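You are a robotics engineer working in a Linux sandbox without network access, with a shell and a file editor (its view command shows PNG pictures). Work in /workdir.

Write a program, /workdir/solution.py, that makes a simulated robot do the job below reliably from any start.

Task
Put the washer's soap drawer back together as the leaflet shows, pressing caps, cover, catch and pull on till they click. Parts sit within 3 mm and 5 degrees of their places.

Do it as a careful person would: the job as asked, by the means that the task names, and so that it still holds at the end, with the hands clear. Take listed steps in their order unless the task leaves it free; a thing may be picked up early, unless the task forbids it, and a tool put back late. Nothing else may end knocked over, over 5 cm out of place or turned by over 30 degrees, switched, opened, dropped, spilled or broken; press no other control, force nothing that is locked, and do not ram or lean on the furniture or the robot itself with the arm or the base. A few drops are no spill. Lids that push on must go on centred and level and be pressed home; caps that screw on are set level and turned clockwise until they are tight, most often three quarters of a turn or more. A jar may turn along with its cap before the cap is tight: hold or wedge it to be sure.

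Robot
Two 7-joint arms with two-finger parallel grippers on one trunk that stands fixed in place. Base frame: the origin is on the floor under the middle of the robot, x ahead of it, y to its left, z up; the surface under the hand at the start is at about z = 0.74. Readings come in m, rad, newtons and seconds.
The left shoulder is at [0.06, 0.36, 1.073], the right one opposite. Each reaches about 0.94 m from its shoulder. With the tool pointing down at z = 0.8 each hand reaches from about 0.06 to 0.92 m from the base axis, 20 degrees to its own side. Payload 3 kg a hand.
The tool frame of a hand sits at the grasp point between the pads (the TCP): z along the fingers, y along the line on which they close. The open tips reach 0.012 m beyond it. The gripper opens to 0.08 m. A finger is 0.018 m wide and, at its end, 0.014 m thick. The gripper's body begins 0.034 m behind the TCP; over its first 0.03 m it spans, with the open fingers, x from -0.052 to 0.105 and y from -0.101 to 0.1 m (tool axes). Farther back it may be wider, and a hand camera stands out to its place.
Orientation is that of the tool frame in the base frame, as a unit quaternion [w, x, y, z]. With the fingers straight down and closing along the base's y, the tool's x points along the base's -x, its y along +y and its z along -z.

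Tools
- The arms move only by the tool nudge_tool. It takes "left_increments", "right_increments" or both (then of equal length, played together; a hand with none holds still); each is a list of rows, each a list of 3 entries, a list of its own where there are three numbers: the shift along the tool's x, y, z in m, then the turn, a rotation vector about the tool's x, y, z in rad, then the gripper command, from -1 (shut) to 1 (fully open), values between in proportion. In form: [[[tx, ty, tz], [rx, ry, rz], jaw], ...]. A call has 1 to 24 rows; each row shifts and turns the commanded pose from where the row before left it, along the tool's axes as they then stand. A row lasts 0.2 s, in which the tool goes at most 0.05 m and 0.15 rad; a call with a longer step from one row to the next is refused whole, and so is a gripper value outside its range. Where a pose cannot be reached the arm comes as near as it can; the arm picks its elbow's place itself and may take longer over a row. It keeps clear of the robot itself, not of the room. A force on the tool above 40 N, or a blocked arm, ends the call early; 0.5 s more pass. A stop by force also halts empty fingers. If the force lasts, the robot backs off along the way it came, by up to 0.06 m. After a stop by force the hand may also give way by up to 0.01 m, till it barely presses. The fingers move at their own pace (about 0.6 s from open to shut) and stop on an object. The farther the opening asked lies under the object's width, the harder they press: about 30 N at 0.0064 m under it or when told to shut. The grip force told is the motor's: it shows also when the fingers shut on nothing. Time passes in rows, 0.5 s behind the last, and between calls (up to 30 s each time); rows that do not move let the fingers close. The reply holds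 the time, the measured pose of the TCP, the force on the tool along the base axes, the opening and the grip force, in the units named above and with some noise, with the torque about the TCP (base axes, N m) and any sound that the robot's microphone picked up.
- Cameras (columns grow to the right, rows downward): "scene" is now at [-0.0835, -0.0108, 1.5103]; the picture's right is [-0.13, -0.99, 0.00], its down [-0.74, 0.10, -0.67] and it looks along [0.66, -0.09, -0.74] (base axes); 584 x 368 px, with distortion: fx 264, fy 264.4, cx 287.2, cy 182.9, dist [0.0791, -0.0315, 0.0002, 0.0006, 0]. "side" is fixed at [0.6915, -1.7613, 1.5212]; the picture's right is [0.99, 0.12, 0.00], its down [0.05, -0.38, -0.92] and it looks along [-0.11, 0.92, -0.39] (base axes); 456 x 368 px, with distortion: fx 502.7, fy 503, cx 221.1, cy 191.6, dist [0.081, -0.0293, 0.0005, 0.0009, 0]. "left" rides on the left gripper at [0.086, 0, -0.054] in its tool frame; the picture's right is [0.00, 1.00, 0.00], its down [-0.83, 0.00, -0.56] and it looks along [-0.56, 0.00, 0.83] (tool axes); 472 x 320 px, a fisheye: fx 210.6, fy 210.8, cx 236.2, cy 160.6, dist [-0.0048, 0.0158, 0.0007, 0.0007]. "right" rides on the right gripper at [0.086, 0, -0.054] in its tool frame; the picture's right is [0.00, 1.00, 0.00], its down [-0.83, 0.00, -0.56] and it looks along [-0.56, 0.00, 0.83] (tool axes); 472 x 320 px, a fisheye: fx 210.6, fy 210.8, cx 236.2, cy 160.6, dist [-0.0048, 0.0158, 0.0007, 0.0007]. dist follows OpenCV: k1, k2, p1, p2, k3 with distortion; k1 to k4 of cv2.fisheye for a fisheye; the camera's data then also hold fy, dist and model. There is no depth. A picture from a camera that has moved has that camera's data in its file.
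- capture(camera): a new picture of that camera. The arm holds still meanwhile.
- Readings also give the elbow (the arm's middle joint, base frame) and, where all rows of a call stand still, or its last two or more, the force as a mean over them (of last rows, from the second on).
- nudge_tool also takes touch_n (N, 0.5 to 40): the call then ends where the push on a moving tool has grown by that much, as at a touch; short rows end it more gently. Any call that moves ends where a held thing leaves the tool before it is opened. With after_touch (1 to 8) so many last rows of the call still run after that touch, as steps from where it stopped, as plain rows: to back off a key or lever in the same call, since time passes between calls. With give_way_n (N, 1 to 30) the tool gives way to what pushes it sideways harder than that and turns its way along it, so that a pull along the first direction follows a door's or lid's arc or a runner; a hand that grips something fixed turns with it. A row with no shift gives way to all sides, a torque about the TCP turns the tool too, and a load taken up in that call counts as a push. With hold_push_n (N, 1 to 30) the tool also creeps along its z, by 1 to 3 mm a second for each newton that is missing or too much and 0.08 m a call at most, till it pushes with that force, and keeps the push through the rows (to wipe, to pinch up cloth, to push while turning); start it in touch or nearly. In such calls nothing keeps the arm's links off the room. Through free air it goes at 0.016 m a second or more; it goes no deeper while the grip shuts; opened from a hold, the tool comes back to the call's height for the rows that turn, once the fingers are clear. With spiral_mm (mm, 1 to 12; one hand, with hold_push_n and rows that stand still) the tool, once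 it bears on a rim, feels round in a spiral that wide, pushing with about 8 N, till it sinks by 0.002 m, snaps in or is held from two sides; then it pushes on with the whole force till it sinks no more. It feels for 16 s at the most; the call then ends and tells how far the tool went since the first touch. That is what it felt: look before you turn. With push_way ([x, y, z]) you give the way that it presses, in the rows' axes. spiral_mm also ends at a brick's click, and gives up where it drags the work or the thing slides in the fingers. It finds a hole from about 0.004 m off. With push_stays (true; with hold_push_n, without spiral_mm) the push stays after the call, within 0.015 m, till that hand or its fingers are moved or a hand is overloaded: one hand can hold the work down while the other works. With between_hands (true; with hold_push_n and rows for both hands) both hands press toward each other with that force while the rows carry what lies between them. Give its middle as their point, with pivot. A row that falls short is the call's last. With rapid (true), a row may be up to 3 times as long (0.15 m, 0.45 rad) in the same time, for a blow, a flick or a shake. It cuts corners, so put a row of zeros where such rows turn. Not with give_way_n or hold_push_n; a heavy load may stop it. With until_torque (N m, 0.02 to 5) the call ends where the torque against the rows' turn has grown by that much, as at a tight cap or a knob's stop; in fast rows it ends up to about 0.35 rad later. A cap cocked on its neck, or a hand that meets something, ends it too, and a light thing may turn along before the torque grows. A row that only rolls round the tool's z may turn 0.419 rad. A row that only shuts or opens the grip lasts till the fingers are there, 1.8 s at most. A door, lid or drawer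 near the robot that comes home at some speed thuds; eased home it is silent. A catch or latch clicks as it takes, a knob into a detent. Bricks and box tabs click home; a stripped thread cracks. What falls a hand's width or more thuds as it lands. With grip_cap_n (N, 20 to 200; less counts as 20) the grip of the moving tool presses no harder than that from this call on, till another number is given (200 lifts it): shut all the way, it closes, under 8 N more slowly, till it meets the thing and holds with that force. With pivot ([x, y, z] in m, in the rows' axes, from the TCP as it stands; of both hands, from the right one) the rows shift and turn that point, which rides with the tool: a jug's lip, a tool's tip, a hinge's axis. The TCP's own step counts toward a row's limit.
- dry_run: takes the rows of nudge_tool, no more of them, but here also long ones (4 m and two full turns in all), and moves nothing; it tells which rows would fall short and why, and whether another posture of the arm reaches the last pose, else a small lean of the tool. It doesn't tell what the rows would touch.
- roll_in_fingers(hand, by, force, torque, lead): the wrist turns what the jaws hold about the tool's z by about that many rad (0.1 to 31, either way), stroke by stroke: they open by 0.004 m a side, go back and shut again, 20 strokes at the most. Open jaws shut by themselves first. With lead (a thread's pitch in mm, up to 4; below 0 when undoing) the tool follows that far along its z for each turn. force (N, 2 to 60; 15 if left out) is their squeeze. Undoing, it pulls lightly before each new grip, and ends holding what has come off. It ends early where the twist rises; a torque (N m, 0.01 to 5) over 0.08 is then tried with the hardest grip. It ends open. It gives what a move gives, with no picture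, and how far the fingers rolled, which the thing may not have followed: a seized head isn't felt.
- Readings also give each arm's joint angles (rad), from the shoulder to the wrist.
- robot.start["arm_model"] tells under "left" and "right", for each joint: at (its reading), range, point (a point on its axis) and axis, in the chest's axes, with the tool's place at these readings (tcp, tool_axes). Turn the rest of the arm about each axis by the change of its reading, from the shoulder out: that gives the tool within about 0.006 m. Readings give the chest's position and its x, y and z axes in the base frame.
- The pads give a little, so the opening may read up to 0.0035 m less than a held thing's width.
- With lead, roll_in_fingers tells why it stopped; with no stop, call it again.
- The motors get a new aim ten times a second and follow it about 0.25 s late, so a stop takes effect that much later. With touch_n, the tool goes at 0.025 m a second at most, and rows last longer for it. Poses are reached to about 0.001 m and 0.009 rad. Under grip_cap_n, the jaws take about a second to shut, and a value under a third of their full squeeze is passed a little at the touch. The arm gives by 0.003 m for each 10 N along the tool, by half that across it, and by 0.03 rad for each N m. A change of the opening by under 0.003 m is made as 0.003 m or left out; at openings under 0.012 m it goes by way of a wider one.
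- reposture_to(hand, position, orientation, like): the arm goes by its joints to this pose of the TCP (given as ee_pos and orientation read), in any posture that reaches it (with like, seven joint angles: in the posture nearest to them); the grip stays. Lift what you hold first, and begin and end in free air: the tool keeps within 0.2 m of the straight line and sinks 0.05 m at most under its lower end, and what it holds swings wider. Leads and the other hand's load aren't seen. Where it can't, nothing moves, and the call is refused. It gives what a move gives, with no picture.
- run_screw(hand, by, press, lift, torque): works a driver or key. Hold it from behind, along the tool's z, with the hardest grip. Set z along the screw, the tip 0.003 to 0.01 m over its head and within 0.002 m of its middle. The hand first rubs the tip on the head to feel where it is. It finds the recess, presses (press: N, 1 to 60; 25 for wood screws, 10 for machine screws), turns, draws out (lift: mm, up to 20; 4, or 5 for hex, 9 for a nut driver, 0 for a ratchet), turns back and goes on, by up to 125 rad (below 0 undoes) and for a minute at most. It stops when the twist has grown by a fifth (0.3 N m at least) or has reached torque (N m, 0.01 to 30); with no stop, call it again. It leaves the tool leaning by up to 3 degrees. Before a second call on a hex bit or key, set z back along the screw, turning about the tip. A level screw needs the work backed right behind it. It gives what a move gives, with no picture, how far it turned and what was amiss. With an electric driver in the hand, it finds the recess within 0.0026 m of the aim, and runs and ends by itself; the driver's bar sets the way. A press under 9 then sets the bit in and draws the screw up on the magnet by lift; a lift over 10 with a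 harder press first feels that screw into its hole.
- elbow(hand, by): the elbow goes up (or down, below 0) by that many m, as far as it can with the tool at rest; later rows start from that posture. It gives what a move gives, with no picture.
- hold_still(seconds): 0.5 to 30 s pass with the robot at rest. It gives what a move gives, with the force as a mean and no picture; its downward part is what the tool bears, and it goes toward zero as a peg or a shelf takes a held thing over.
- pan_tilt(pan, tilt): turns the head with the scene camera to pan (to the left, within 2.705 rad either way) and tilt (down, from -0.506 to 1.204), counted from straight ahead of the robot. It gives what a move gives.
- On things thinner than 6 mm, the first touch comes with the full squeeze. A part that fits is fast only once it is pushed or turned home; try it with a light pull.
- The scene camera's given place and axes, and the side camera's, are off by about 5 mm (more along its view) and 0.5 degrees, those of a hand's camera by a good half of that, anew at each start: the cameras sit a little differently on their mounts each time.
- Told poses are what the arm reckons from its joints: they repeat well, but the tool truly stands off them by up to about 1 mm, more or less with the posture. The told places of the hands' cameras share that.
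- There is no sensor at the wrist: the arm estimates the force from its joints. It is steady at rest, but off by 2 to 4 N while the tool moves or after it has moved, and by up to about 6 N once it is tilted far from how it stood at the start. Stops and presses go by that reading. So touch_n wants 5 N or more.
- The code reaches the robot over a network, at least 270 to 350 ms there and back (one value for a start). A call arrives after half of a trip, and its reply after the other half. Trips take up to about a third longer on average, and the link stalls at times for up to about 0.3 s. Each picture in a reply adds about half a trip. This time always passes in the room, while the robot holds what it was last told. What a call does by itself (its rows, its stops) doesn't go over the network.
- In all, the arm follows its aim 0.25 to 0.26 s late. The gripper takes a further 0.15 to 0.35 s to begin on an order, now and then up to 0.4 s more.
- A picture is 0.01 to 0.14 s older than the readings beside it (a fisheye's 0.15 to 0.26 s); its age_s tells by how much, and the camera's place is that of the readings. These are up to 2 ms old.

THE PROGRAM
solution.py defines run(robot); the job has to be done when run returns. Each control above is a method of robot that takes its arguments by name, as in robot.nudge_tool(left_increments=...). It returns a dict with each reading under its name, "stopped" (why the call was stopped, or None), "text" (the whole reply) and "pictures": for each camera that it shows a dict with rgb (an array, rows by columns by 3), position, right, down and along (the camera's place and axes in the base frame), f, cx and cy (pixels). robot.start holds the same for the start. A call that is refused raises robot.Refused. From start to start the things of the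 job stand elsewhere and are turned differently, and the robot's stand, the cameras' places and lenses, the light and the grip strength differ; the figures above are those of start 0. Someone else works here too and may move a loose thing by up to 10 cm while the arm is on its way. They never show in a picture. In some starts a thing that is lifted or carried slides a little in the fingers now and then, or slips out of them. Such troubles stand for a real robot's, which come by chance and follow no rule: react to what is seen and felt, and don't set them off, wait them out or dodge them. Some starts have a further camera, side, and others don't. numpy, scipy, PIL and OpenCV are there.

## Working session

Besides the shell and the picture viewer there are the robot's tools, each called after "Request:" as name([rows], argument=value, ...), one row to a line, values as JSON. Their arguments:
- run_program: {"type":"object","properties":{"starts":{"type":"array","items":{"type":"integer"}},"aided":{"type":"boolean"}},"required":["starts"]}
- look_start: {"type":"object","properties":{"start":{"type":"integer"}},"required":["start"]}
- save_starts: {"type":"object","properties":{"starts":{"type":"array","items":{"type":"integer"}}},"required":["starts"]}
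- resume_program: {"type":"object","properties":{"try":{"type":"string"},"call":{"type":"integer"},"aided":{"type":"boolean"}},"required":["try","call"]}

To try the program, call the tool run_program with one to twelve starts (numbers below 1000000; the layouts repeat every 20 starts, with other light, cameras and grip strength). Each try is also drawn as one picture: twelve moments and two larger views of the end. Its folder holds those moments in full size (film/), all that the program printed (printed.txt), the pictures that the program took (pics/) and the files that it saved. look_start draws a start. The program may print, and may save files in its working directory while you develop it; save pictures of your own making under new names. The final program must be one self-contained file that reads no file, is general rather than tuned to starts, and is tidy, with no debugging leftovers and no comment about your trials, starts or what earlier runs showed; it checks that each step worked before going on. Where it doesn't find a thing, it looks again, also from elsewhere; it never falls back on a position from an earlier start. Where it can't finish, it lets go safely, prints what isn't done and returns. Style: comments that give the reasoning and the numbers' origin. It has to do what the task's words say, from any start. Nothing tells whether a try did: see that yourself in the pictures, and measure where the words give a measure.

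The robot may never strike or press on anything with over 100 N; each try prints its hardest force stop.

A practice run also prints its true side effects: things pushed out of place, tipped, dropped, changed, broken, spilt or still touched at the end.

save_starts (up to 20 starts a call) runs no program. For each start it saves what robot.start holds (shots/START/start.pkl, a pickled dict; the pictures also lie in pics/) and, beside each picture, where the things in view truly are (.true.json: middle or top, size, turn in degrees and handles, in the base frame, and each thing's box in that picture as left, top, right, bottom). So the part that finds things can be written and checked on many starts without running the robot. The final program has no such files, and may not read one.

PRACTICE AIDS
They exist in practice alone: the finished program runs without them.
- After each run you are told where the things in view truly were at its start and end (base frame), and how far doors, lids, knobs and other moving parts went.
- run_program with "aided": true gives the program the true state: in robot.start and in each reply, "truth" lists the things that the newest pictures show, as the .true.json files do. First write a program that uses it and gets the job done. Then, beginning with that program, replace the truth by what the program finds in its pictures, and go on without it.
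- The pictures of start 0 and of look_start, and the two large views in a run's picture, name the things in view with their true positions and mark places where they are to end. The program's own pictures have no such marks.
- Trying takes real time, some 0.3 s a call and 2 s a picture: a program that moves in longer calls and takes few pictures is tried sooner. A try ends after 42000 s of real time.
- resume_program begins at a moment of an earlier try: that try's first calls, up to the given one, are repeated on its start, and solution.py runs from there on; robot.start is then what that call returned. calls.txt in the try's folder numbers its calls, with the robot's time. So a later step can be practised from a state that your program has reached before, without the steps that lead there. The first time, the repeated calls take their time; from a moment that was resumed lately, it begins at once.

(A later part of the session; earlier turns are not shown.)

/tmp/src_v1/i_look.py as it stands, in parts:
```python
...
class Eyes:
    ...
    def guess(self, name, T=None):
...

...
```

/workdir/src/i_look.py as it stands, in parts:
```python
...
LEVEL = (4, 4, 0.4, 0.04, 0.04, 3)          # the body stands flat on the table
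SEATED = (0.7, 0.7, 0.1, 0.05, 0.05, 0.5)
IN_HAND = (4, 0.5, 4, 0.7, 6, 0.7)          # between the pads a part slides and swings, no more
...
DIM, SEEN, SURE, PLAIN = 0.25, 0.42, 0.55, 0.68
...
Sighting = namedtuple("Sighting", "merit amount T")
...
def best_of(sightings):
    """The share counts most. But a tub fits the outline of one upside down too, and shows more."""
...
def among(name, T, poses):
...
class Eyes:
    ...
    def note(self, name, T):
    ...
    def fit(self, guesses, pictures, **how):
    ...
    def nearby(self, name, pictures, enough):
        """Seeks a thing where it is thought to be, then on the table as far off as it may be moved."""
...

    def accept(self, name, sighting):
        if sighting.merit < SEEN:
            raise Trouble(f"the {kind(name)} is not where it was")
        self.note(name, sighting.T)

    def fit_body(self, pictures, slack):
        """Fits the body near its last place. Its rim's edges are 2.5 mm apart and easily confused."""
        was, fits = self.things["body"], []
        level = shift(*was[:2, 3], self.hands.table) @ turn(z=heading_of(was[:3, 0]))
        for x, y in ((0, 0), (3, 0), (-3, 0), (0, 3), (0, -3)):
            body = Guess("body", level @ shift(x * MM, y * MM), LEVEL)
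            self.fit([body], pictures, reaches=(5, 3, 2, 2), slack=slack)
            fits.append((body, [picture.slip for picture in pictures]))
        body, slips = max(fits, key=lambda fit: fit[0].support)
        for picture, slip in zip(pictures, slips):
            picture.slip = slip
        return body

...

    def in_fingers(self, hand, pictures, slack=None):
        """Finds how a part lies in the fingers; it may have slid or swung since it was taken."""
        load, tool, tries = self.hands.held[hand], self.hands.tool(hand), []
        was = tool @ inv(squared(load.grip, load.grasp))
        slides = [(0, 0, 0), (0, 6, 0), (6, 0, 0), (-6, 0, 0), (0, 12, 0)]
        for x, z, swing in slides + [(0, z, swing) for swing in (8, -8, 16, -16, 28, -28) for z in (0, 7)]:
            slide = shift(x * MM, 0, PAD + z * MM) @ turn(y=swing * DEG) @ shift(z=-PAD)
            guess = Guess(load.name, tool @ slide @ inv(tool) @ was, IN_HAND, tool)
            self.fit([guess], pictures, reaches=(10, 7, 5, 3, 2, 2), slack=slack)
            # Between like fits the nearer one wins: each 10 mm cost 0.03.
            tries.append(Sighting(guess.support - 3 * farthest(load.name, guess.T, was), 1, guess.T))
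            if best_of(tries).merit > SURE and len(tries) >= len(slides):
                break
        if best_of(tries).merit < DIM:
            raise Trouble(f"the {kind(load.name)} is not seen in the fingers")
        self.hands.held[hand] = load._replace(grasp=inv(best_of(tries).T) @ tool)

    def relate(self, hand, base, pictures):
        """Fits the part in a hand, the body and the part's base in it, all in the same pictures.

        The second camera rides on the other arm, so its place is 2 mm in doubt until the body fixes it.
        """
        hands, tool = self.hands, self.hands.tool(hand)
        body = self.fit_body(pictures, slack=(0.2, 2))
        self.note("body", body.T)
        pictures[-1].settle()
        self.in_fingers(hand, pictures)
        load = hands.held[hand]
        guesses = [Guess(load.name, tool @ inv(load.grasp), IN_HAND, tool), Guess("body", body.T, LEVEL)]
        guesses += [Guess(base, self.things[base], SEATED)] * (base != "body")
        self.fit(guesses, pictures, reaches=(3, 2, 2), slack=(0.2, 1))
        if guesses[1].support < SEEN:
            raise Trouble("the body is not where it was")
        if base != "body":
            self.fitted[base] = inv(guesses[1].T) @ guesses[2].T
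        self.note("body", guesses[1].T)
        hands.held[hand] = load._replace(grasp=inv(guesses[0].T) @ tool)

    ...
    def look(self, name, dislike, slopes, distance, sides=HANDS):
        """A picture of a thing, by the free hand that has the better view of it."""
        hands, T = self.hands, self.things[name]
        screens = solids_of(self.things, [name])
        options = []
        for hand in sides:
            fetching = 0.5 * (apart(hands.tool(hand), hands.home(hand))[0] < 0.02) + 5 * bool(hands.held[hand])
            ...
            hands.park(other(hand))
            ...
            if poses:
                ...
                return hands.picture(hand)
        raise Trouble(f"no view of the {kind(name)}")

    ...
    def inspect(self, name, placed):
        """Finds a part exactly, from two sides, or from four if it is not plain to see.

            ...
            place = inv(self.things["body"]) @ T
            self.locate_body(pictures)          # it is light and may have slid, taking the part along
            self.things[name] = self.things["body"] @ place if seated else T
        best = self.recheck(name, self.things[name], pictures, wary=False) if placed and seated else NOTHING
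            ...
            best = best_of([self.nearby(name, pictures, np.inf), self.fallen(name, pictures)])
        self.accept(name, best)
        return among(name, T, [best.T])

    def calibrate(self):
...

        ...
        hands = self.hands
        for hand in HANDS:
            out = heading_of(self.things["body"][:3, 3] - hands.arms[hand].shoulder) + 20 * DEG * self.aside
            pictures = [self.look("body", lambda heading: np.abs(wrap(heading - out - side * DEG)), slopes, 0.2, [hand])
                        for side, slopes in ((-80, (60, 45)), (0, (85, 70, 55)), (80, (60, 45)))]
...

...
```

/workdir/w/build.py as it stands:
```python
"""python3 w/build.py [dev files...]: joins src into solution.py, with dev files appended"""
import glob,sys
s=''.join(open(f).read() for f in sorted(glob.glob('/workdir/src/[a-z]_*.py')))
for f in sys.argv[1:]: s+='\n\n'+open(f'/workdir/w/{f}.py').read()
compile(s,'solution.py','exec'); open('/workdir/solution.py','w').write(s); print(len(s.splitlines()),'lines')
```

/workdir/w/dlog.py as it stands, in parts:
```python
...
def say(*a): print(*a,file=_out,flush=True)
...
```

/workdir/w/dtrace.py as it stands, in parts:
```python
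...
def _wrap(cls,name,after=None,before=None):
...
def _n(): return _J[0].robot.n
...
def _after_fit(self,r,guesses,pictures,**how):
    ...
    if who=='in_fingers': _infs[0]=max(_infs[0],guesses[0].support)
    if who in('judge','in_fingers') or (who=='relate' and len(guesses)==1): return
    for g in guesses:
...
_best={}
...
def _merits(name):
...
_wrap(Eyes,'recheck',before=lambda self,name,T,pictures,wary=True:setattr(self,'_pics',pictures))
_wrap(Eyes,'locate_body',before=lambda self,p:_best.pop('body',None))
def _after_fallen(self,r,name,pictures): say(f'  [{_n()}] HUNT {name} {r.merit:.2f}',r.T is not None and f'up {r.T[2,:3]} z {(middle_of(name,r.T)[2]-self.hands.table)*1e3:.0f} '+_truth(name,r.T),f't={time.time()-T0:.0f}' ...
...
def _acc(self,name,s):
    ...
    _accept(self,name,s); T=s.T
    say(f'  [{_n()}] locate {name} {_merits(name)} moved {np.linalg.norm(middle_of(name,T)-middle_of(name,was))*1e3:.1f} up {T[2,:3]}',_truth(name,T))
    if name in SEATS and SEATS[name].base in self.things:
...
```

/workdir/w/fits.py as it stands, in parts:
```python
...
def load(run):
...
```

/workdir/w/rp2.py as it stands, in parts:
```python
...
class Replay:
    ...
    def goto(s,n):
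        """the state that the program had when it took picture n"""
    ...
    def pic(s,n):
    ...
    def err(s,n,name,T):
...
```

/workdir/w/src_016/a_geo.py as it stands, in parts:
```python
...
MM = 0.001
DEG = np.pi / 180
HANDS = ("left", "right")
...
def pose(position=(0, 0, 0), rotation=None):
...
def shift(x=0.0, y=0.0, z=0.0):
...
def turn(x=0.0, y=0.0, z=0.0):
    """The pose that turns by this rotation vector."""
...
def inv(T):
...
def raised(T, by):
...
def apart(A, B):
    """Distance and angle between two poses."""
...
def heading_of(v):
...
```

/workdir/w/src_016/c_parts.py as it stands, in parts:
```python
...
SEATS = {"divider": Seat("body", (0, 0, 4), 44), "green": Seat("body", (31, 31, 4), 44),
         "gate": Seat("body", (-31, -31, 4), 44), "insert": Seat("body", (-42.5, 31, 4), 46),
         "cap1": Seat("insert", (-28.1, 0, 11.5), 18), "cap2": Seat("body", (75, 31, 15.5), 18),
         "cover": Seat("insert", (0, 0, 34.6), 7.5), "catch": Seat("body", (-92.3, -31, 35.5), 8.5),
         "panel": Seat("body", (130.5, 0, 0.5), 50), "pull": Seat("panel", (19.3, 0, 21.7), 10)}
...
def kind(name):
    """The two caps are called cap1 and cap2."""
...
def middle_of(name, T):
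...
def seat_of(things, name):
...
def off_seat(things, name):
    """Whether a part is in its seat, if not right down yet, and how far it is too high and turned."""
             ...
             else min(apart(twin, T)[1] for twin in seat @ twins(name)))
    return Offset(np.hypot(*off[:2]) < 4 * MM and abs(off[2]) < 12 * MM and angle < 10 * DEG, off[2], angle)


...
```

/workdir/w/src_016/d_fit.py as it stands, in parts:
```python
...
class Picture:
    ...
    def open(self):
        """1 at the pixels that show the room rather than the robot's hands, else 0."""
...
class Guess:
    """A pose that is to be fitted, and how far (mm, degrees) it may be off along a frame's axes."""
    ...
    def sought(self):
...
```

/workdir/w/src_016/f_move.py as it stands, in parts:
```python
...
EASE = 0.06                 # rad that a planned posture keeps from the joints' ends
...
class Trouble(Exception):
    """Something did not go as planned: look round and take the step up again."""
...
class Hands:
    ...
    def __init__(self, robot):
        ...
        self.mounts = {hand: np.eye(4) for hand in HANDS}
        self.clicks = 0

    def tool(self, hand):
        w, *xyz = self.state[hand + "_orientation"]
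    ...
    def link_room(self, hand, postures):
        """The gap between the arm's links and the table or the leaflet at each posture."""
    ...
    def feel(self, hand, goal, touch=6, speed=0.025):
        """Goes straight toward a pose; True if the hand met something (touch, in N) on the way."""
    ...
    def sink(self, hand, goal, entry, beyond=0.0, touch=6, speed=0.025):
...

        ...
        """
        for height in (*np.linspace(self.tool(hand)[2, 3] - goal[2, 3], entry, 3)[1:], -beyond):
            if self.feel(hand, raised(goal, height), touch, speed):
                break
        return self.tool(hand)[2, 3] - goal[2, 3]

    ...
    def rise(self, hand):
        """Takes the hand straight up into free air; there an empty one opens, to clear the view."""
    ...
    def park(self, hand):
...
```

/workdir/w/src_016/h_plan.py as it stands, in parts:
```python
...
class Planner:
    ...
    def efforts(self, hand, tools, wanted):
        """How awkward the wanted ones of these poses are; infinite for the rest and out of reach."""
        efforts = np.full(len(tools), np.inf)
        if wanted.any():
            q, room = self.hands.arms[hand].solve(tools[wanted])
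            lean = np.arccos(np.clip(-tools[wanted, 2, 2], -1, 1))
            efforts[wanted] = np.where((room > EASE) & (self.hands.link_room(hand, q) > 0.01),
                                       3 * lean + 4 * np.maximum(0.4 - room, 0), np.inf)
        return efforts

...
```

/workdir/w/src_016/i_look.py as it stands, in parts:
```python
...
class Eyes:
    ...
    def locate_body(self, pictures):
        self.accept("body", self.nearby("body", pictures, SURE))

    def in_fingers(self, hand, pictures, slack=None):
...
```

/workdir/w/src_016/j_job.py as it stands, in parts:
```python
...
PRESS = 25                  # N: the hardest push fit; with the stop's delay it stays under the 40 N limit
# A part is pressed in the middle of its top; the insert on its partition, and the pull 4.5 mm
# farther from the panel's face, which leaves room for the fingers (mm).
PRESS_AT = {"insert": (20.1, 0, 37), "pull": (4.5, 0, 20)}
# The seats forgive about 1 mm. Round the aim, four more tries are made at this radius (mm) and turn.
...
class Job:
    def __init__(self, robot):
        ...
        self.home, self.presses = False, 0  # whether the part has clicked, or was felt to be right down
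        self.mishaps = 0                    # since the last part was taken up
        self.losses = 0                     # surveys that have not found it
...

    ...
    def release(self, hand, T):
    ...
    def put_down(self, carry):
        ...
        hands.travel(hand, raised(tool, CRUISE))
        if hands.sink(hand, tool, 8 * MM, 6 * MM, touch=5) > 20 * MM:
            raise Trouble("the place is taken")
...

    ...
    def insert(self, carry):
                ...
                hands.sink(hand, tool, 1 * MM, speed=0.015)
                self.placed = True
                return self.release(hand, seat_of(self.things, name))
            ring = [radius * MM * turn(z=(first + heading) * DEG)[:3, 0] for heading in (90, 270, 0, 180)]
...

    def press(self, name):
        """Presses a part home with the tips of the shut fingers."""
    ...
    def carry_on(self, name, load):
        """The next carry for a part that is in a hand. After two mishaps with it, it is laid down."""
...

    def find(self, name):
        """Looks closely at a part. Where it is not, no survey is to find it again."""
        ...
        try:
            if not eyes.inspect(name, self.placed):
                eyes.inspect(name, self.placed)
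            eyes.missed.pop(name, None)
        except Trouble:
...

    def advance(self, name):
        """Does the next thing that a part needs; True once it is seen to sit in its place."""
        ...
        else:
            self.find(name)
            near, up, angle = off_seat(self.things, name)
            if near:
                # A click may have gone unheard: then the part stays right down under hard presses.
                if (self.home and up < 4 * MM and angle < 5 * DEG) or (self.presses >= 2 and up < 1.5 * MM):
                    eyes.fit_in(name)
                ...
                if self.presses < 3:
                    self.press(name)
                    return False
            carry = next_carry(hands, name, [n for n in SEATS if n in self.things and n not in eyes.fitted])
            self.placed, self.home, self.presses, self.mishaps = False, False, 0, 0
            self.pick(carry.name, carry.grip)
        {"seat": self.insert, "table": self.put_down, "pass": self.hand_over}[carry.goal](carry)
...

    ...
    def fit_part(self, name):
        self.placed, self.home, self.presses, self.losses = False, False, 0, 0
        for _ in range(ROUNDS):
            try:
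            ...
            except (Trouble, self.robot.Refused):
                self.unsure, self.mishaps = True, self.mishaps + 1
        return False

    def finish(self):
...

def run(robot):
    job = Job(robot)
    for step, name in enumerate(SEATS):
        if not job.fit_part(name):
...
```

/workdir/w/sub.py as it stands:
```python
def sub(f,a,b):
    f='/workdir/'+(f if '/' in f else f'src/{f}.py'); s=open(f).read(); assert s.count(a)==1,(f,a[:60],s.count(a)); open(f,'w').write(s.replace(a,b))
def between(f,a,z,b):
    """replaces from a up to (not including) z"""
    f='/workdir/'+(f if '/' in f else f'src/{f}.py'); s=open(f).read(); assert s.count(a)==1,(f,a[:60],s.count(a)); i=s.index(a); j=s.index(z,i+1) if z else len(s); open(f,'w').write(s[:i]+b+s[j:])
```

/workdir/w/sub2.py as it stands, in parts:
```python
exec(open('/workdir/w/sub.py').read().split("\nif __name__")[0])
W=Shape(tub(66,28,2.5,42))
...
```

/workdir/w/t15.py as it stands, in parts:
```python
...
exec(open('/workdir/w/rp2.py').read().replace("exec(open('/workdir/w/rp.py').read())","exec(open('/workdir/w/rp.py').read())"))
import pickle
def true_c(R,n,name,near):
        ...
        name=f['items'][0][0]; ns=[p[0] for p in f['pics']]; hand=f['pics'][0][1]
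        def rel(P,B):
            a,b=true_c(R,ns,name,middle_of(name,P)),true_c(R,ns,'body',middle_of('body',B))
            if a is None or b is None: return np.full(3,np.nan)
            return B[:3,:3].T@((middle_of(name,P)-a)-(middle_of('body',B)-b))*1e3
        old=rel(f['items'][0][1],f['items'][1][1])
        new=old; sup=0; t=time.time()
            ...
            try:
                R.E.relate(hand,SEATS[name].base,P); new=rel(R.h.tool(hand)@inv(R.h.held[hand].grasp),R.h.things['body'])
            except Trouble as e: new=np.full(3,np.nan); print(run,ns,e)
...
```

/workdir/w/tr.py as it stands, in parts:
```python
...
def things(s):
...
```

```bash
cd /workdir && python3 - <<'E'
s=open('/workdir/w/t15.py').read()
s=s.replace("""        def rel(P,B):
            a,b=true_c(R,ns,name,middle_of(name,P)),true_c(R,ns,'body',middle_of('body',B))""","""        base='panel' if name=='pull' else 'body'
        if os.environ.get('ONLY') and name not in os.environ['ONLY']: continue
        def rel(P,B):
            a,b=true_c(R,ns,name,middle_of(name,P)),true_c(R,ns,base,middle_of(base,B))""").replace("(middle_of('body',B)-b)","(middle_of(base,B)-b)").replace("old=rel(f['items'][0][1],f['items'][1][1])","old=rel(f['items'][0][1],dict(f['items'])[base])").replace("R.h.things['body'])","R.h.things[base])").replace("import pickle","import pickle,os")
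open('/workdir/w/t15.py','w').write(s)
E
cat > w/t15.sh <<'E'
cd /workdir; L=($(ls runs | grep ^${2:-016})); (python3 w/t15.py ${1}1 ${L[@]:0:5} & python3 w/t15.py ${1}2 ${L[@]:5} ; wait); python3 w/t15s.py $1
python3 - <<F
import pickle,numpy as np
np.set_printoptions(precision=1,suppress=True)
print(*[f'{r[0][-3:]}@{r[1]} {r[3][:2]}>{r[4][:2]};' for r in pickle.load(open('/workdir/w/rel_${1}1.pkl','rb'))+pickle.load(open('/workdir/w/rel_${1}2.pkl','rb')) if r[2]=='pull'])
F
E
ONLY=pull bash w/t15.sh p
```

```text
pull      14 | med [0.6 0.1 0.1] rms 0.91 p50 0.74 >1.2: 2 max 2.0 | med [0.4 0.1 0. ] rms 1.07 p50 0.80 >1.2: 4 max 1.8
time 1.2889591796057565
141@594 [-0.5  0.1]>[-0.5  0.2]; 144@532 [0.9 0.6]>[0.9 0.6]; 147@898 [-0.1 -0.2]>[ 0.2 -0.2]; 147@901 [-0.2  0.7]>[0.1 0.7]; 149@685 [-1.2 -0.8]>[-1.  -0.8]; 151@736 [1.6 0.1]>[-0.3 -0.2]; 152@673 [-0.6  0.2]>[-0.4  0.2]; 154@657 [1.1 0.3]>[1.8 0.3]; 154@660 [ 0.4 -0.1]>[-0.3 -0.2]; 155@629 [0.9 0.1]>[1.4 0. ]; 155@632 [0.8 0.2]>[2.2 0.2]; 157@544 [ 1.3 -0.3]>[ 0.9 -0.2]; 158@556 [0.6 0.9]>[1.8 1. ]; 158@559 [0.7 0. ]>[ 0.6 -0. ];
```

```bash
cd /workdir && cat > /tmp/e2.py <<'E'
exec(open('/workdir/w/sub.py').read())
sub('i_look','''key=lambda fit: fit[0].support)
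        for picture''','''key=lambda fit: fit[0].support - 10 * apart(fit[0].T, level)[0])
        for picture''')
E
python3 /tmp/e2.py; ONLY=pull,panel bash w/t15.sh p
```

```text
panel     19 | med [ 0.6 -0.5  0.3] rms 2.95 p50 1.16 >1.2: 9 max 9.4 | med [ 0.5 -0.7  0.2] rms 1.84 p50 0.97 >1.2: 7 max 6.2
pull      14 | med [0.6 0.1 0.1] rms 0.91 p50 0.74 >1.2: 2 max 2.0 | med [0.4 0.1 0. ] rms 1.07 p50 0.77 >1.2: 4 max 1.8
time 1.4727688919414172
141@594 [-0.5  0.1]>[-0.4  0.1]; 144@532 [0.9 0.6]>[0.9 0.6]; 147@898 [-0.1 -0.2]>[ 0.2 -0.2]; 147@901 [-0.2  0.7]>[0.1 0.7]; 149@685 [-1.2 -0.8]>[-1.  -0.8]; 151@736 [1.6 0.1]>[-0.3 -0.2]; 152@673 [-0.6  0.2]>[-0.4  0.2]; 154@657 [1.1 0.3]>[1.8 0.3]; 154@660 [ 0.4 -0.1]>[-0.3 -0.3]; 155@629 [0.9 0.1]>[1.4 0. ]; 155@632 [0.8 0.2]>[2.2 0.2]; 157@544 [ 1.3 -0.3]>[ 0.9 -0.2]; 158@556 [0.6 0.9]>[1.8 1. ]; 158@559 [0.7 0. ]>[ 0.6 -0. ];
```

```bash
cd /workdir && cat > /tmp/e3.py <<'E'
exec(open('/workdir/w/sub.py').read())
between('i_look','''    def accept(self, name, sighting):''','''    def in_fingers(''','''    def miss(self, name, why):
        """Gives up a part's pose. Where it is not, no survey is to find it again."""
        if name in SEATS:
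            T, missed = self.things.pop(name), self.missed.setdefault(name, [])
            missed += [T] * (not among(name, T, missed))
        raise Trouble(why)

    def accept(self, name, sighting):
        if sighting.merit < SEEN:
            self.miss(name, f"the {kind(name)} is not where it was")
        self.note(name, sighting.T)

    def fit_body(self, T, pictures, slack):
        """Fits the body from several starts near T: its rim's edges, 2.5 mm apart, are easily confused."""
        level, fits = shift(*T[:2, 3], self.hands.table) @ turn(z=heading_of(T[:3, 0])), []
        for x, y in ((0, 0), (3, 0), (-3, 0), (0, 3), (0, -3)):
            body = Guess("body", level @ shift(x * MM, y * MM), LEVEL)
            self.fit([body], pictures, reaches=(5, 3, 2, 2), slack=slack)
            fits.append((body.support - 3 * apart(body.T, level)[0], body, [picture.slip for picture in pictures]))
        _, body, slips = max(fits, key=lambda fit: fit[0])
        for picture, slip in zip(pictures, slips):
            picture.slip = slip
        return body

    def locate_body(self, pictures):
        """Brings the body's pose up to date, if the pictures should show more than a corner of it."""
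        slack = [0.6] * len(pictures)
        fits = [self.fit_body(self.things["body"], pictures, slack)]
        if fits[0].sought.sum() < 120:
            return
        if fits[0].support < PLAIN:
            elsewhere = self.nearby("body", pictures, np.inf).T
            fits += [] if elsewhere is None else [self.fit_body(elsewhere, pictures, slack)]
        self.accept("body", best_of(Sighting(fit.support, fit.sought.sum(), fit.T) for fit in fits))

''')
sub('i_look','''self.fit_body(pictures, slack=(0.2, 2))''','''self.fit_body(self.things["body"], pictures, slack=(0.2, 2))''')
sub('i_look','''        raise Trouble(f"no view of the {kind(name)}")''','''        return self.miss(name, f"no view of the {kind(name)}")''')
sub('i_look','''        self.accept(name, best)
''','''        self.accept(name, best)
        self.missed.pop(name, None)
''')
sub('i_look','''            self.locate_body(pictures)
            fits = []''','''            self.accept("body", self.nearby("body", pictures, SURE))
            fits = []''')
between('j_job','''    def find(self, name):''','''    def advance(''','')
sub('j_job','''            self.find(name)
''','''            if not eyes.inspect(name, self.placed):
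                eyes.inspect(name, self.placed)
''')
E
python3 /tmp/e3.py; ONLY=panel bash w/t15.sh p; sed -n '/^\[556\]/,+8p' runs/016_start146/out.txt | cut -c1-150;  grep -n "TROUBLE" runs/016_start146/out.txt | head -3
```

```text
panel     19 | med [ 0.6 -0.5  0.3] rms 2.95 p50 1.16 >1.2: 9 max 9.4 | med [ 0.4 -0.8  0.2] rms 1.07 p50 0.72 >1.2: 6 max 2.0
time 1.4779072435278642

[556] DONE cover t=1221
[565] TROUBLE the body is not where it was in accept<_acc<locate_body<inspect
[591] survey leaflet:0.92/0.00 body:0.89/0.24
[591] survey rack:0.93/0.00 panel:0.95/0.00 catch:LOST 0.20 pull:0.95/0.00
  [597] locate body 0.86/0.00 moved 1.5 up [-0. -0.  1.] err [ 1.4  0.8 -0.1]
  [604] HUNT catch 0.15 up [0.28 0.24 0.93] z 21 err [-184.8  260.9   10.4] t=1302
[604] TROUBLE the catch is not where it was in accept<_acc<inspect<find
[633] survey leaflet:0.93/0.00 body:0.90/0.00
[633] survey rack:0.94/0.00 panel:0.89/0.00 catch:LOST 0.37 pull:0.95/0.00
160:[398] TROUBLE the part slipped out of the fingers in play<follow<travel<put_down
220:[565] TROUBLE the body is not where it was in accept<_acc<locate_body<inspect
225:[604] TROUBLE the catch is not where it was in accept<_acc<inspect<find
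```

```bash
cd /workdir && awk '/^\[619\]/{f=1} f' runs/016_start155/out.txt | cut -c1-170 | tail -32; grep -h -B1 "at seat" runs/016_start*/out.txt | grep -A1 "locate pull" | grep -v "^--" | cut -c1-150 | paste - - | sed 's/  */ /g' | cut -c1-200
```

```text
  [622] locate body 0.93/0.00 moved 2.8 up [-0.01 -0.    1.  ] err [1.4 3.1 1.6]
  [629] in fingers 0.75 off nominal [-0.2 -0.6  0.7  0.1 -0.2  0.1] err [0.2 1.6 0.2]
  [629] relate fit pull moved [ 0.   0.1  0.9 -0.  -0.   0. ] sup [0.76 0.89] [173 101] err [0.2 1.7 1.1]
  [629] relate fit body moved [ 2.1  0.   0.3  0.   0.  -0. ] sup [0.92 0.54] [479 414] err [-1.   2.1  2.3]
  [629] relate fit panel moved [ 1.3 -0.1 -0.1 -0.   0.  -0. ] sup [0.7  0.75] [218 212] err [1.  1.9 1.2]
  [632] in fingers 0.79 off nominal [-0.2 -0.9 -0.4 -0.1 -0.  -0.1] err [0.2 1.7 1. ]
  [632] relate fit pull moved [ 0.1  0.   0.2  0.   0.3 -0. ] sup [0.8  0.92] [175 106] err [0.3 1.8 1.2]
  [632] relate fit body moved [ 0.9  0.1 -0.  -0.  -0.  -0.1] sup [0.93 0.78] [451 422] err [-1.   2.1  2.1]
  [632] relate fit panel moved [ 0.8 -0.1 -0.  -0.   0.  -0.1] sup [0.9  0.73] [209 212] err [1.1 2.  1.1]
  [637] sink left 0.0 xy [-0.4  0.1] 
  [646] locate body 0.89/0.00 moved 2.4 up [-0. -0.  1.] err [1.4 2.5 1.8]
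  [646] locate pull 0.80/0.00 moved 4.0 up [-0.06 -0.01  1.  ] err [ 0.7  2.8 -0.1]
  [646] at seat up 2.0 2.9° clicked False presses 0
[646] PRESS pull
  [653] sink left 9.3 xy [ 1.  -0.4] stop
  [662] locate body 0.82/0.00 moved 5.0 up [ 0. -0.  1.] err [ 2.9 -1.3 -0.1]
  [662] locate pull 0.62/0.00 moved 1.7 up [-0.05 -0.    1.  ] err [ 0.7 -1.2 -0.9]
[662] TROUBLE no grasp within reach in next_carry<advance<fit_part<run
[688] survey leaflet:0.91/0.00 body:0.90/0.00
[688] survey rack:0.93/0.00 pull:0.63/0.00
  [694] locate body 0.89/0.00 moved 2.6 up [-0. -0.  1.] err [1.1 2.1 1.5]
  [694] locate pull 0.75/0.00 moved 1.3 up [-0.05 -0.    1.  ] err [0.7 2.  0.6]
  [694] at seat up 3.0 2.9° clicked False presses 1
[694] PRESS pull
  [702] sink left -0.4 xy [-0.9 -0.1] stop
  [703] heard snap
  [711] locate body 0.85/0.00 moved 5.0 up [-0. -0.  1.] err [ 0.4 -1.6  0. ]
  [711] locate pull 0.83/0.00 moved 1.4 up [-0.06 -0.    1.  ] err [ 0.4 -0.6 -0.3]
  [711] at seat up 2.3 3.3° clicked True presses 2
[711] DONE pull t=1463
end 713 1467
memory 273
 [608] locate pull 0.76/0.00 moved 1.4 up [-0.01 0. 1. ] err [-0.6 0.6 -0.1]	 [608] at seat up 1.1 0.5° clicked False presses 0
 [628] locate pull 0.78/0.00 moved 0.9 up [-0.04 0. 1. ] err [-0.6 0.8 1.4]	 [628] at seat up 0.7 2.2° clicked True presses 1
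 [546] locate pull 0.75/0.00 moved 0.6 up [-0.02 -0. 1. ] err [-1.1 1.7 -2.5]	 [546] at seat up 0.4 1.2° clicked False presses 0
 [561] locate pull 0.77/0.00 moved 0.6 up [-0.04 0. 1. ] err [-1.7 1.5 -1.1]	 [561] at seat up -0.0 2.3° clicked True presses 1
 [915] locate pull 0.82/0.00 moved 3.5 up [-0.06 -0. 1. ] err [ 1.1 -1.3 -0.5]	 [915] at seat up 1.4 3.9° clicked False presses 0
 [934] locate pull 0.78/0.00 moved 3.5 up [-0.06 -0. 1. ] err [ 0. -2.2 0.8]	 [934] at seat up 0.2 3.9° clicked True presses 1
 [701] locate pull 0.82/0.00 moved 1.1 up [-0.03 0. 1. ] err [-1. -1.8 -2. ]	 [701] at seat up 1.0 1.7° clicked False presses 0
 [720] locate pull 0.81/0.00 moved 0.9 up [-0.05 0. 1. ] err [-1. -1.2 -0.1]	 [720] at seat up 1.0 2.7° clicked True presses 1
 [752] locate pull 0.76/0.00 moved 1.3 up [-0.01 0. 1. ] err [-2.4 -0.3 -1.8]	 [752] at seat up 1.1 0.5° clicked False presses 0
 [772] locate pull 0.81/0.00 moved 0.7 up [-0.04 0. 1. ] err [-1.4 0.4 0.2]	 [772] at seat up 1.2 2.2° clicked True presses 1
 [687] locate pull 0.88/0.00 moved 0.9 up [0. 0.01 1. ] err [ 2.2 1.6 -0.3]	 [687] at seat up 0.8 0.9° clicked False presses 0
 [704] locate pull 0.79/0.00 moved 1.0 up [-0.02 0. 1. ] err [-0.2 -0.5 1.5]	 [704] at seat up 0.2 1.3° clicked True presses 1
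 [676] locate pull 0.88/0.00 moved 1.1 up [-0.02 0. 1. ] err [-0.9 -0.7 -1. ]	 [676] at seat up 1.1 1.6° clicked False presses 0
 [692] locate pull 0.90/0.00 moved 0.5 up [-0.04 0. 1. ] err [-1. -0.6 0.7]	 [692] at seat up 1.0 2.3° clicked True presses 1
 [646] locate pull 0.80/0.00 moved 4.0 up [-0.06 -0.01 1. ] err [ 0.7 2.8 -0.1]	 [646] at seat up 2.0 2.9° clicked False presses 0
 [694] locate pull 0.75/0.00 moved 1.3 up [-0.05 -0. 1. ] err [0.7 2. 0.6]	 [694] at seat up 3.0 2.9° clicked False presses 1
 [711] locate pull 0.83/0.00 moved 1.4 up [-0.06 -0. 1. ] err [ 0.4 -0.6 -0.3]	 [711] at seat up 2.3 3.3° clicked True presses 2
 [558] locate pull 0.80/0.00 moved 1.5 up [-0.03 -0. 1. ] err [-0.7 -0.5 -2.2]	 [558] at seat up 0.9 1.9° clicked False presses 0
 [575] locate pull 0.79/0.00 moved 0.8 up [-0.04 0. 1. ] err [-0.6 1.3 0.6]	 [575] at seat up 0.5 2.5° clicked True presses 1
 [573] locate pull 0.81/0.00 moved 1.7 up [-0.01 0. 1. ] err [ 2.3 0.8 -2.1]	 [573] at seat up 1.1 0.5° clicked False presses 0
 [592] locate pull 0.87/0.00 moved 0.8 up [-0.04 0. 1. ] err [ 1.6 0.4 -0.1]	 [592] at seat up 0.9 2.4° clicked True presses 1
```

```bash
cd /workdir && cat > /tmp/e4.py <<'E'
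exec(open('/workdir/w/sub.py').read())
sub('i_look','''        if base != "body":
            self.fitted[base] = inv(guesses[1].T) @ guesses[2].T
        self.note("body", guesses[1].T)
''','''        for guess in guesses[1:]:
            self.note(guess.name, guess.T)
''')
E
python3 /tmp/e4.py; ONLY=pull,cap1,cover bash w/t15.sh p
cat > /tmp/e5.py <<'E'
exec(open('/workdir/w/sub.py').read())
sub('i_look','''reaches=(3, 2, 2), slack=(0.2, 1))''','''reaches=(5, 3, 2, 2), slack=(0.2, 1))''')
sub('i_look','''SEATED = (0.7, 0.7,''','''SEATED = (1.5, 1.5,''')
E
python3 /tmp/e5.py; ONLY=pull,cap1,cover bash w/t15.sh p
```

```text
cap1      12 | med [-0.4  0.  -0. ] rms 0.90 p50 0.88 >1.2: 2 max 1.5 | med [-0.3 -0.   0.1] rms 0.87 p50 0.82 >1.2: 2 max 1.5
cover     19 | med [ 0.1  0.5 -0.5] rms 0.66 p50 0.58 >1.2: 0 max 1.1 | med [ 0.1  0.5 -0.6] rms 0.65 p50 0.58 >1.2: 0 max 1.1
pull      14 | med [0.6 0.1 0.1] rms 0.91 p50 0.74 >1.2: 2 max 2.0 | med [0.4 0.1 0. ] rms 1.07 p50 0.80 >1.2: 4 max 1.8
time 1.373456711239285
141@594 [-0.5  0.1]>[-0.5  0.2]; 144@532 [0.9 0.6]>[0.9 0.6]; 147@898 [-0.1 -0.2]>[ 0.2 -0.2]; 147@901 [-0.2  0.7]>[0.1 0.7]; 149@685 [-1.2 -0.8]>[-1.  -0.8]; 151@736 [1.6 0.1]>[-0.3 -0.2]; 152@673 [-0.6  0.2]>[-0.4  0.2]; 154@657 [1.1 0.3]>[1.8 0.3]; 154@660 [ 0.4 -0.1]>[-0.3 -0.2]; 155@629 [0.9 0.1]>[1.4 0. ]; 155@632 [0.8 0.2]>[2.2 0.2]; 157@544 [ 1.3 -0.3]>[ 0.9 -0.2]; 158@556 [0.6 0.9]>[1.8 1. ]; 158@559 [0.7 0. ]>[ 0.6 -0. ];
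cap1      12 | med [-0.4  0.  -0. ] rms 0.90 p50 0.88 >1.2: 2 max 1.5 | med [-0.4  0.   0.1] rms 0.87 p50 0.82 >1.2: 1 max 1.5
cover     19 | med [ 0.1  0.5 -0.5] rms 0.66 p50 0.58 >1.2: 0 max 1.1 | med [ 0.1  0.5 -0.6] rms 0.65 p50 0.56 >1.2: 0 max 1.1
pull      14 | med [0.6 0.1 0.1] rms 0.91 p50 0.74 >1.2: 2 max 2.0 | med [ 0.1  0.1 -0. ] rms 0.72 p50 0.58 >1.2: 1 max 1.4
time 1.4224220275878907
141@594 [-0.5  0.1]>[-0.4  0.1]; 144@532 [0.9 0.6]>[0.9 0.7]; 147@898 [-0.1 -0.2]>[ 0.1 -0.2]; 147@901 [-0.2  0.7]>[0.  0.7]; 149@685 [-1.2 -0.8]>[-1.  -0.8]; 151@736 [1.6 0.1]>[-0.6 -0.1]; 152@673 [-0.6  0.2]>[-0.5  0.2]; 154@657 [1.1 0.3]>[0.6 0.2]; 154@660 [ 0.4 -0.1]>[-0.2 -0.3]; 155@629 [0.9 0.1]>[0.6 0. ]; 155@632 [0.8 0.2]>[0.7 0.1]; 157@544 [ 1.3 -0.3]>[-0.7 -0.4]; 158@556 [0.6 0.9]>[0.2 0.7]; 158@559 [0.7 0. ]>[ 0.6 -0. ];
```

```bash
cd /workdir && cat > /tmp/e6.py <<'E'
exec(open('/workdir/w/sub.py').read())
sub('j_job','''and the pull 4.5 mm
# farther''','''and the pull 7 mm
# farther''')
sub('j_job','''"pull": (4.5, 0, 20)''','''"pull": (7, 0, 20)''')
sub('j_job','''(self.home and up < 4 * MM and angle < 5 * DEG)''','''(self.home and up < 5 * MM and angle < 7 * DEG)''')
sub('c_parts','''np.hypot(*off[:2]) < 4 * MM''','''np.hypot(*off[:2]) < 5 * MM''')
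sub('j_job','''                    self.press(name)
                    return False
''','''                    self.press(name)
                    return False
            elif self.placed and not self.mishaps:
                raise Trouble("the part is not seen in its seat")           # a second look, before it is pulled at
''')
sub('j_job','''                self.placed = True
                return self.release(hand, seat_of(self.things, name))''','''                self.placed, self.mishaps = True, 0
                return self.release(hand, seat_of(self.things, name))''')
sub('j_job','''                self.placed = True
                return self.release(hand, end)''','''                self.placed, self.mishaps = True, 0
                return self.release(hand, end)''')
sub('j_job','''# since the last part was taken up''','''# since the part was last taken up or placed''')
sub('j_job','''touch=5) > 20 * MM:''','''touch=5) > 20 * MM and self.mishaps < 3:''')
sub('f_move','''        for height in (*np.linspace(self.tool(hand)[2, 3] - goal[2, 3], entry, 3)[1:], -beyond):
            if self.feel(hand, raised(goal, height), touch, speed):
''','''        heights = *np.linspace(self.tool(hand)[2, 3] - goal[2, 3], entry, 3)[1:], -beyond
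        for height, pace in zip(heights, (speed, speed, 0.015)):
            if self.feel(hand, raised(goal, height), touch, pace):
''')
between('j_job','''        for hand in HANDS:
            try:
                if hands.held[hand]:''','''

def run(''','''        for hand in sorted(HANDS, key=lambda hand: not hands.held[hand]):
            for self.mishaps in range(5):
                try:
                    hands.rise(hand)
                    if hands.held[hand]:
                        self.put_down(self.carry_on(None, hands.held[hand]))
                    hands.park(hand)
                    break
                except (Trouble, self.robot.Refused):
                    hands.whim += 1
            else:
                print(f"The {hand} hand could not be put away.")
''')
sub('j_job','''        self.placed, self.home, self.presses, self.losses = False, False, 0, 0
''','''        self.placed, self.home, self.presses, self.losses, self.hands.whim = False, False, 0, 0, 0
''')
sub('j_job','''self.unsure, self.mishaps = True, self.mishaps + 1
''','''self.unsure, self.mishaps = True, self.mishaps + 1
                self.hands.whim += 1
''')
sub('f_move','''        self.clicks = 0
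''','''        self.clicks = 0
        self.whim = 0                   # plans that have failed for the present part
''')
sub('h_plan','''        """How awkward the wanted ones of these poses are; infinite for the rest and out of reach."""
''','''        """How awkward the wanted ones of these poses are; infinite for the rest and out of reach.

        After repeated failures chance has a say, so that the same plan is not tried for ever.
        """
''')
sub('h_plan','''            efforts[wanted] = np.where((room > EASE) & (self.hands.link_room(hand, q) > 0.01),
                                       3 * lean + 4 * np.maximum(0.4 - room, 0), np.inf)
''','''            chance = np.clip(self.hands.whim - 1, 0, 3) * np.random.default_rng(self.hands.whim).random(len(q))
            efforts[wanted] = np.where((room > EASE) & (self.hands.link_room(hand, q) > 0.01),
                                       3 * lean + 4 * np.maximum(0.4 - room, 0) + 0.7 * chance, np.inf)
''')
E
python3 /tmp/e6.py; cat > w/t17.py <<'E'
"""replays an inspect with the logged pictures: RUN name placed n..."""
exec(open('/workdir/w/rp2.py').read())
R=Replay(sys.argv[1]); name=sys.argv[2]; ns=[int(a) for a in sys.argv[4:]]
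R.goto(ns[0]); P=[R.pic(n) for n in ns]; R.E.look=lambda *a,**k:P.pop(0)
print(R.E.inspect(name,bool(int(sys.argv[3]))),R.err(ns[-1],name,R.h.things[name]),R.err(ns[-1],'body',R.h.things['body']),off_seat(R.h.things,name))
E
python3 w/calls.py 016_start146 556 566 | cut -c1-120; python3 w/calls.py 016_start155 654 663 | grep -i capt | cut -c1-120
```

```text
556 capture {'camera': 'right'}
558 right 21 sum [ 635.3 -475.8 -158.4] {} pos [ 414.9 -575.8 1021.3] F [2.  1.4 0.8] op 79.5  
559 right 1 sum [-5.1 -0.4  1.3] {} pos [ 421.5 -575.4 1020.4] F [ 0.9  0.5 -0.2] op 79.5  
561 left 24 sum [-224.6 -503.2  -32.8] {} pos [782.2 103.9 831.6] F [ 0.4 -1.2 -0.6] op 80.0  
562 capture {'camera': 'left'}
564 left 12 sum [-0.8 17.2  0.4] {} pos [786.2 121.8 832. ] F [ 0.6 -1.6 -0.5] op 80.0  
565 capture {'camera': 'left'}
659 capture {'camera': 'left'}
662 capture {'camera': 'left'}
```

```bash
cd /workdir && python3 w/t17.py 016_start146 catch 0 562 565; python3 w/t17.py 016_start155 pull 1 659 662; python3 - <<'E'
s=open('/workdir/w/dlog.py').read()
s=s.replace("_wrap(Eyes,'locate_body',before=lambda self,p:_best.pop('body',None))","_wrap(Eyes,'locate_body',before=lambda self,p:(_best.pop('body',None),setattr(self,'_pics',p)))")
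s=s.replace("if who in('judge','in_fingers') or","if who in('judge','in_fingers','fit_body') or")
s=s.replace("say(f'  [{_n()}] locate {name} {_merits(name)} moved","say(f'  [{_n()}] locate {name} {s.merit:.2f} {_merits(name)} moved")
open('/workdir/w/dlog.py','w').write(s)
E
python3 w/build.py dlog dtrace ddrop
```

```text
True [ 0.19 -0.16  0.94] [-0.61  0.12  0.7 ] Offset(near=np.False_, up=np.float64(-0.03528053435783268), angle=np.float64(0.7621987059692216))
True [ 0.6  -1.13 -0.46] [ 1.06 -1.69  0.82] Offset(near=np.True_, up=np.float64(0.001964013088545302), angle=np.float64(0.052539734674638704))
2330 lines
```

```bash
cd /workdir && grep -h -A3 "left the tool" runs/0{09,14,16}_start*/out.txt | grep -E "STOP|locate" | grep -v "locate body" | sed 's/the held thing.*//' | cut -c1-130 | head -60
```

```text
  [151] STOP stopped in row 3 (right hand): 
  [156] locate insert 0.92/0.91 moved 22.4 up [ 0.01 -0.    1.  ] err [-0.   1.7 -1.5]
  [437] STOP stopped in row 3 (right hand): 
  [442] locate panel 0.94/0.72 moved 0.5 up [-0. -0.  1.] err [-0.8  0.9  0.5]
  [685] STOP stopped in row 16 (left hand): 
  [56] STOP stopped in row 12 (left hand): 
  [398] STOP stopped in row 5 (left hand): 
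  [689] STOP stopped in row 3 (right hand): 
  [697] locate pull 1.10/0.77 moved 18.5 up [-1.   -0.    0.05] err [ 1.5 -3.3 -0.4]
  [712] STOP stopped in row 5 (left hand): 
  [719] locate pull 1.00/0.67 moved 31.4 up [-1.    0.    0.01] err [-0.6 -0.  -0.4]
  [578] STOP stopped in row 4 (right hand): 
  [585] locate panel 0.94/0.33 moved 125.9 up [-0.93  0.   -0.35] err [ 0.7 -0.9  0.1]
  [591] locate panel 0.88/0.31 moved 1.1 up [-0.93 -0.   -0.36] err [ 1.5 -1.5  0.6]
  [199] STOP stopped in row 3 (left hand): 
  [206] locate insert 0.93/0.91 moved 0.8 up [-0.  0.  1.] err [0.2 1.4 0.7]
  [289] STOP stopped in row 15 (left hand): 
  [296] locate cap1 1.07/0.81 moved 24.1 up [-1.  0.  0.] err [0.4 1.5 2.6]
  [451] STOP stopped in row 3 (left hand): 
  [458] locate cap2 0.89/0.60 moved 26.5 up [-0. -0.  1.] err [-0.6  1.6  2.6]
  [268] STOP stopped in row 11 (left hand): 
  [282] locate cap1 0.75/0.53 moved 175.6 up [-0.9   0.43 -0.03] err [-0.3  1.7  1.3]
```

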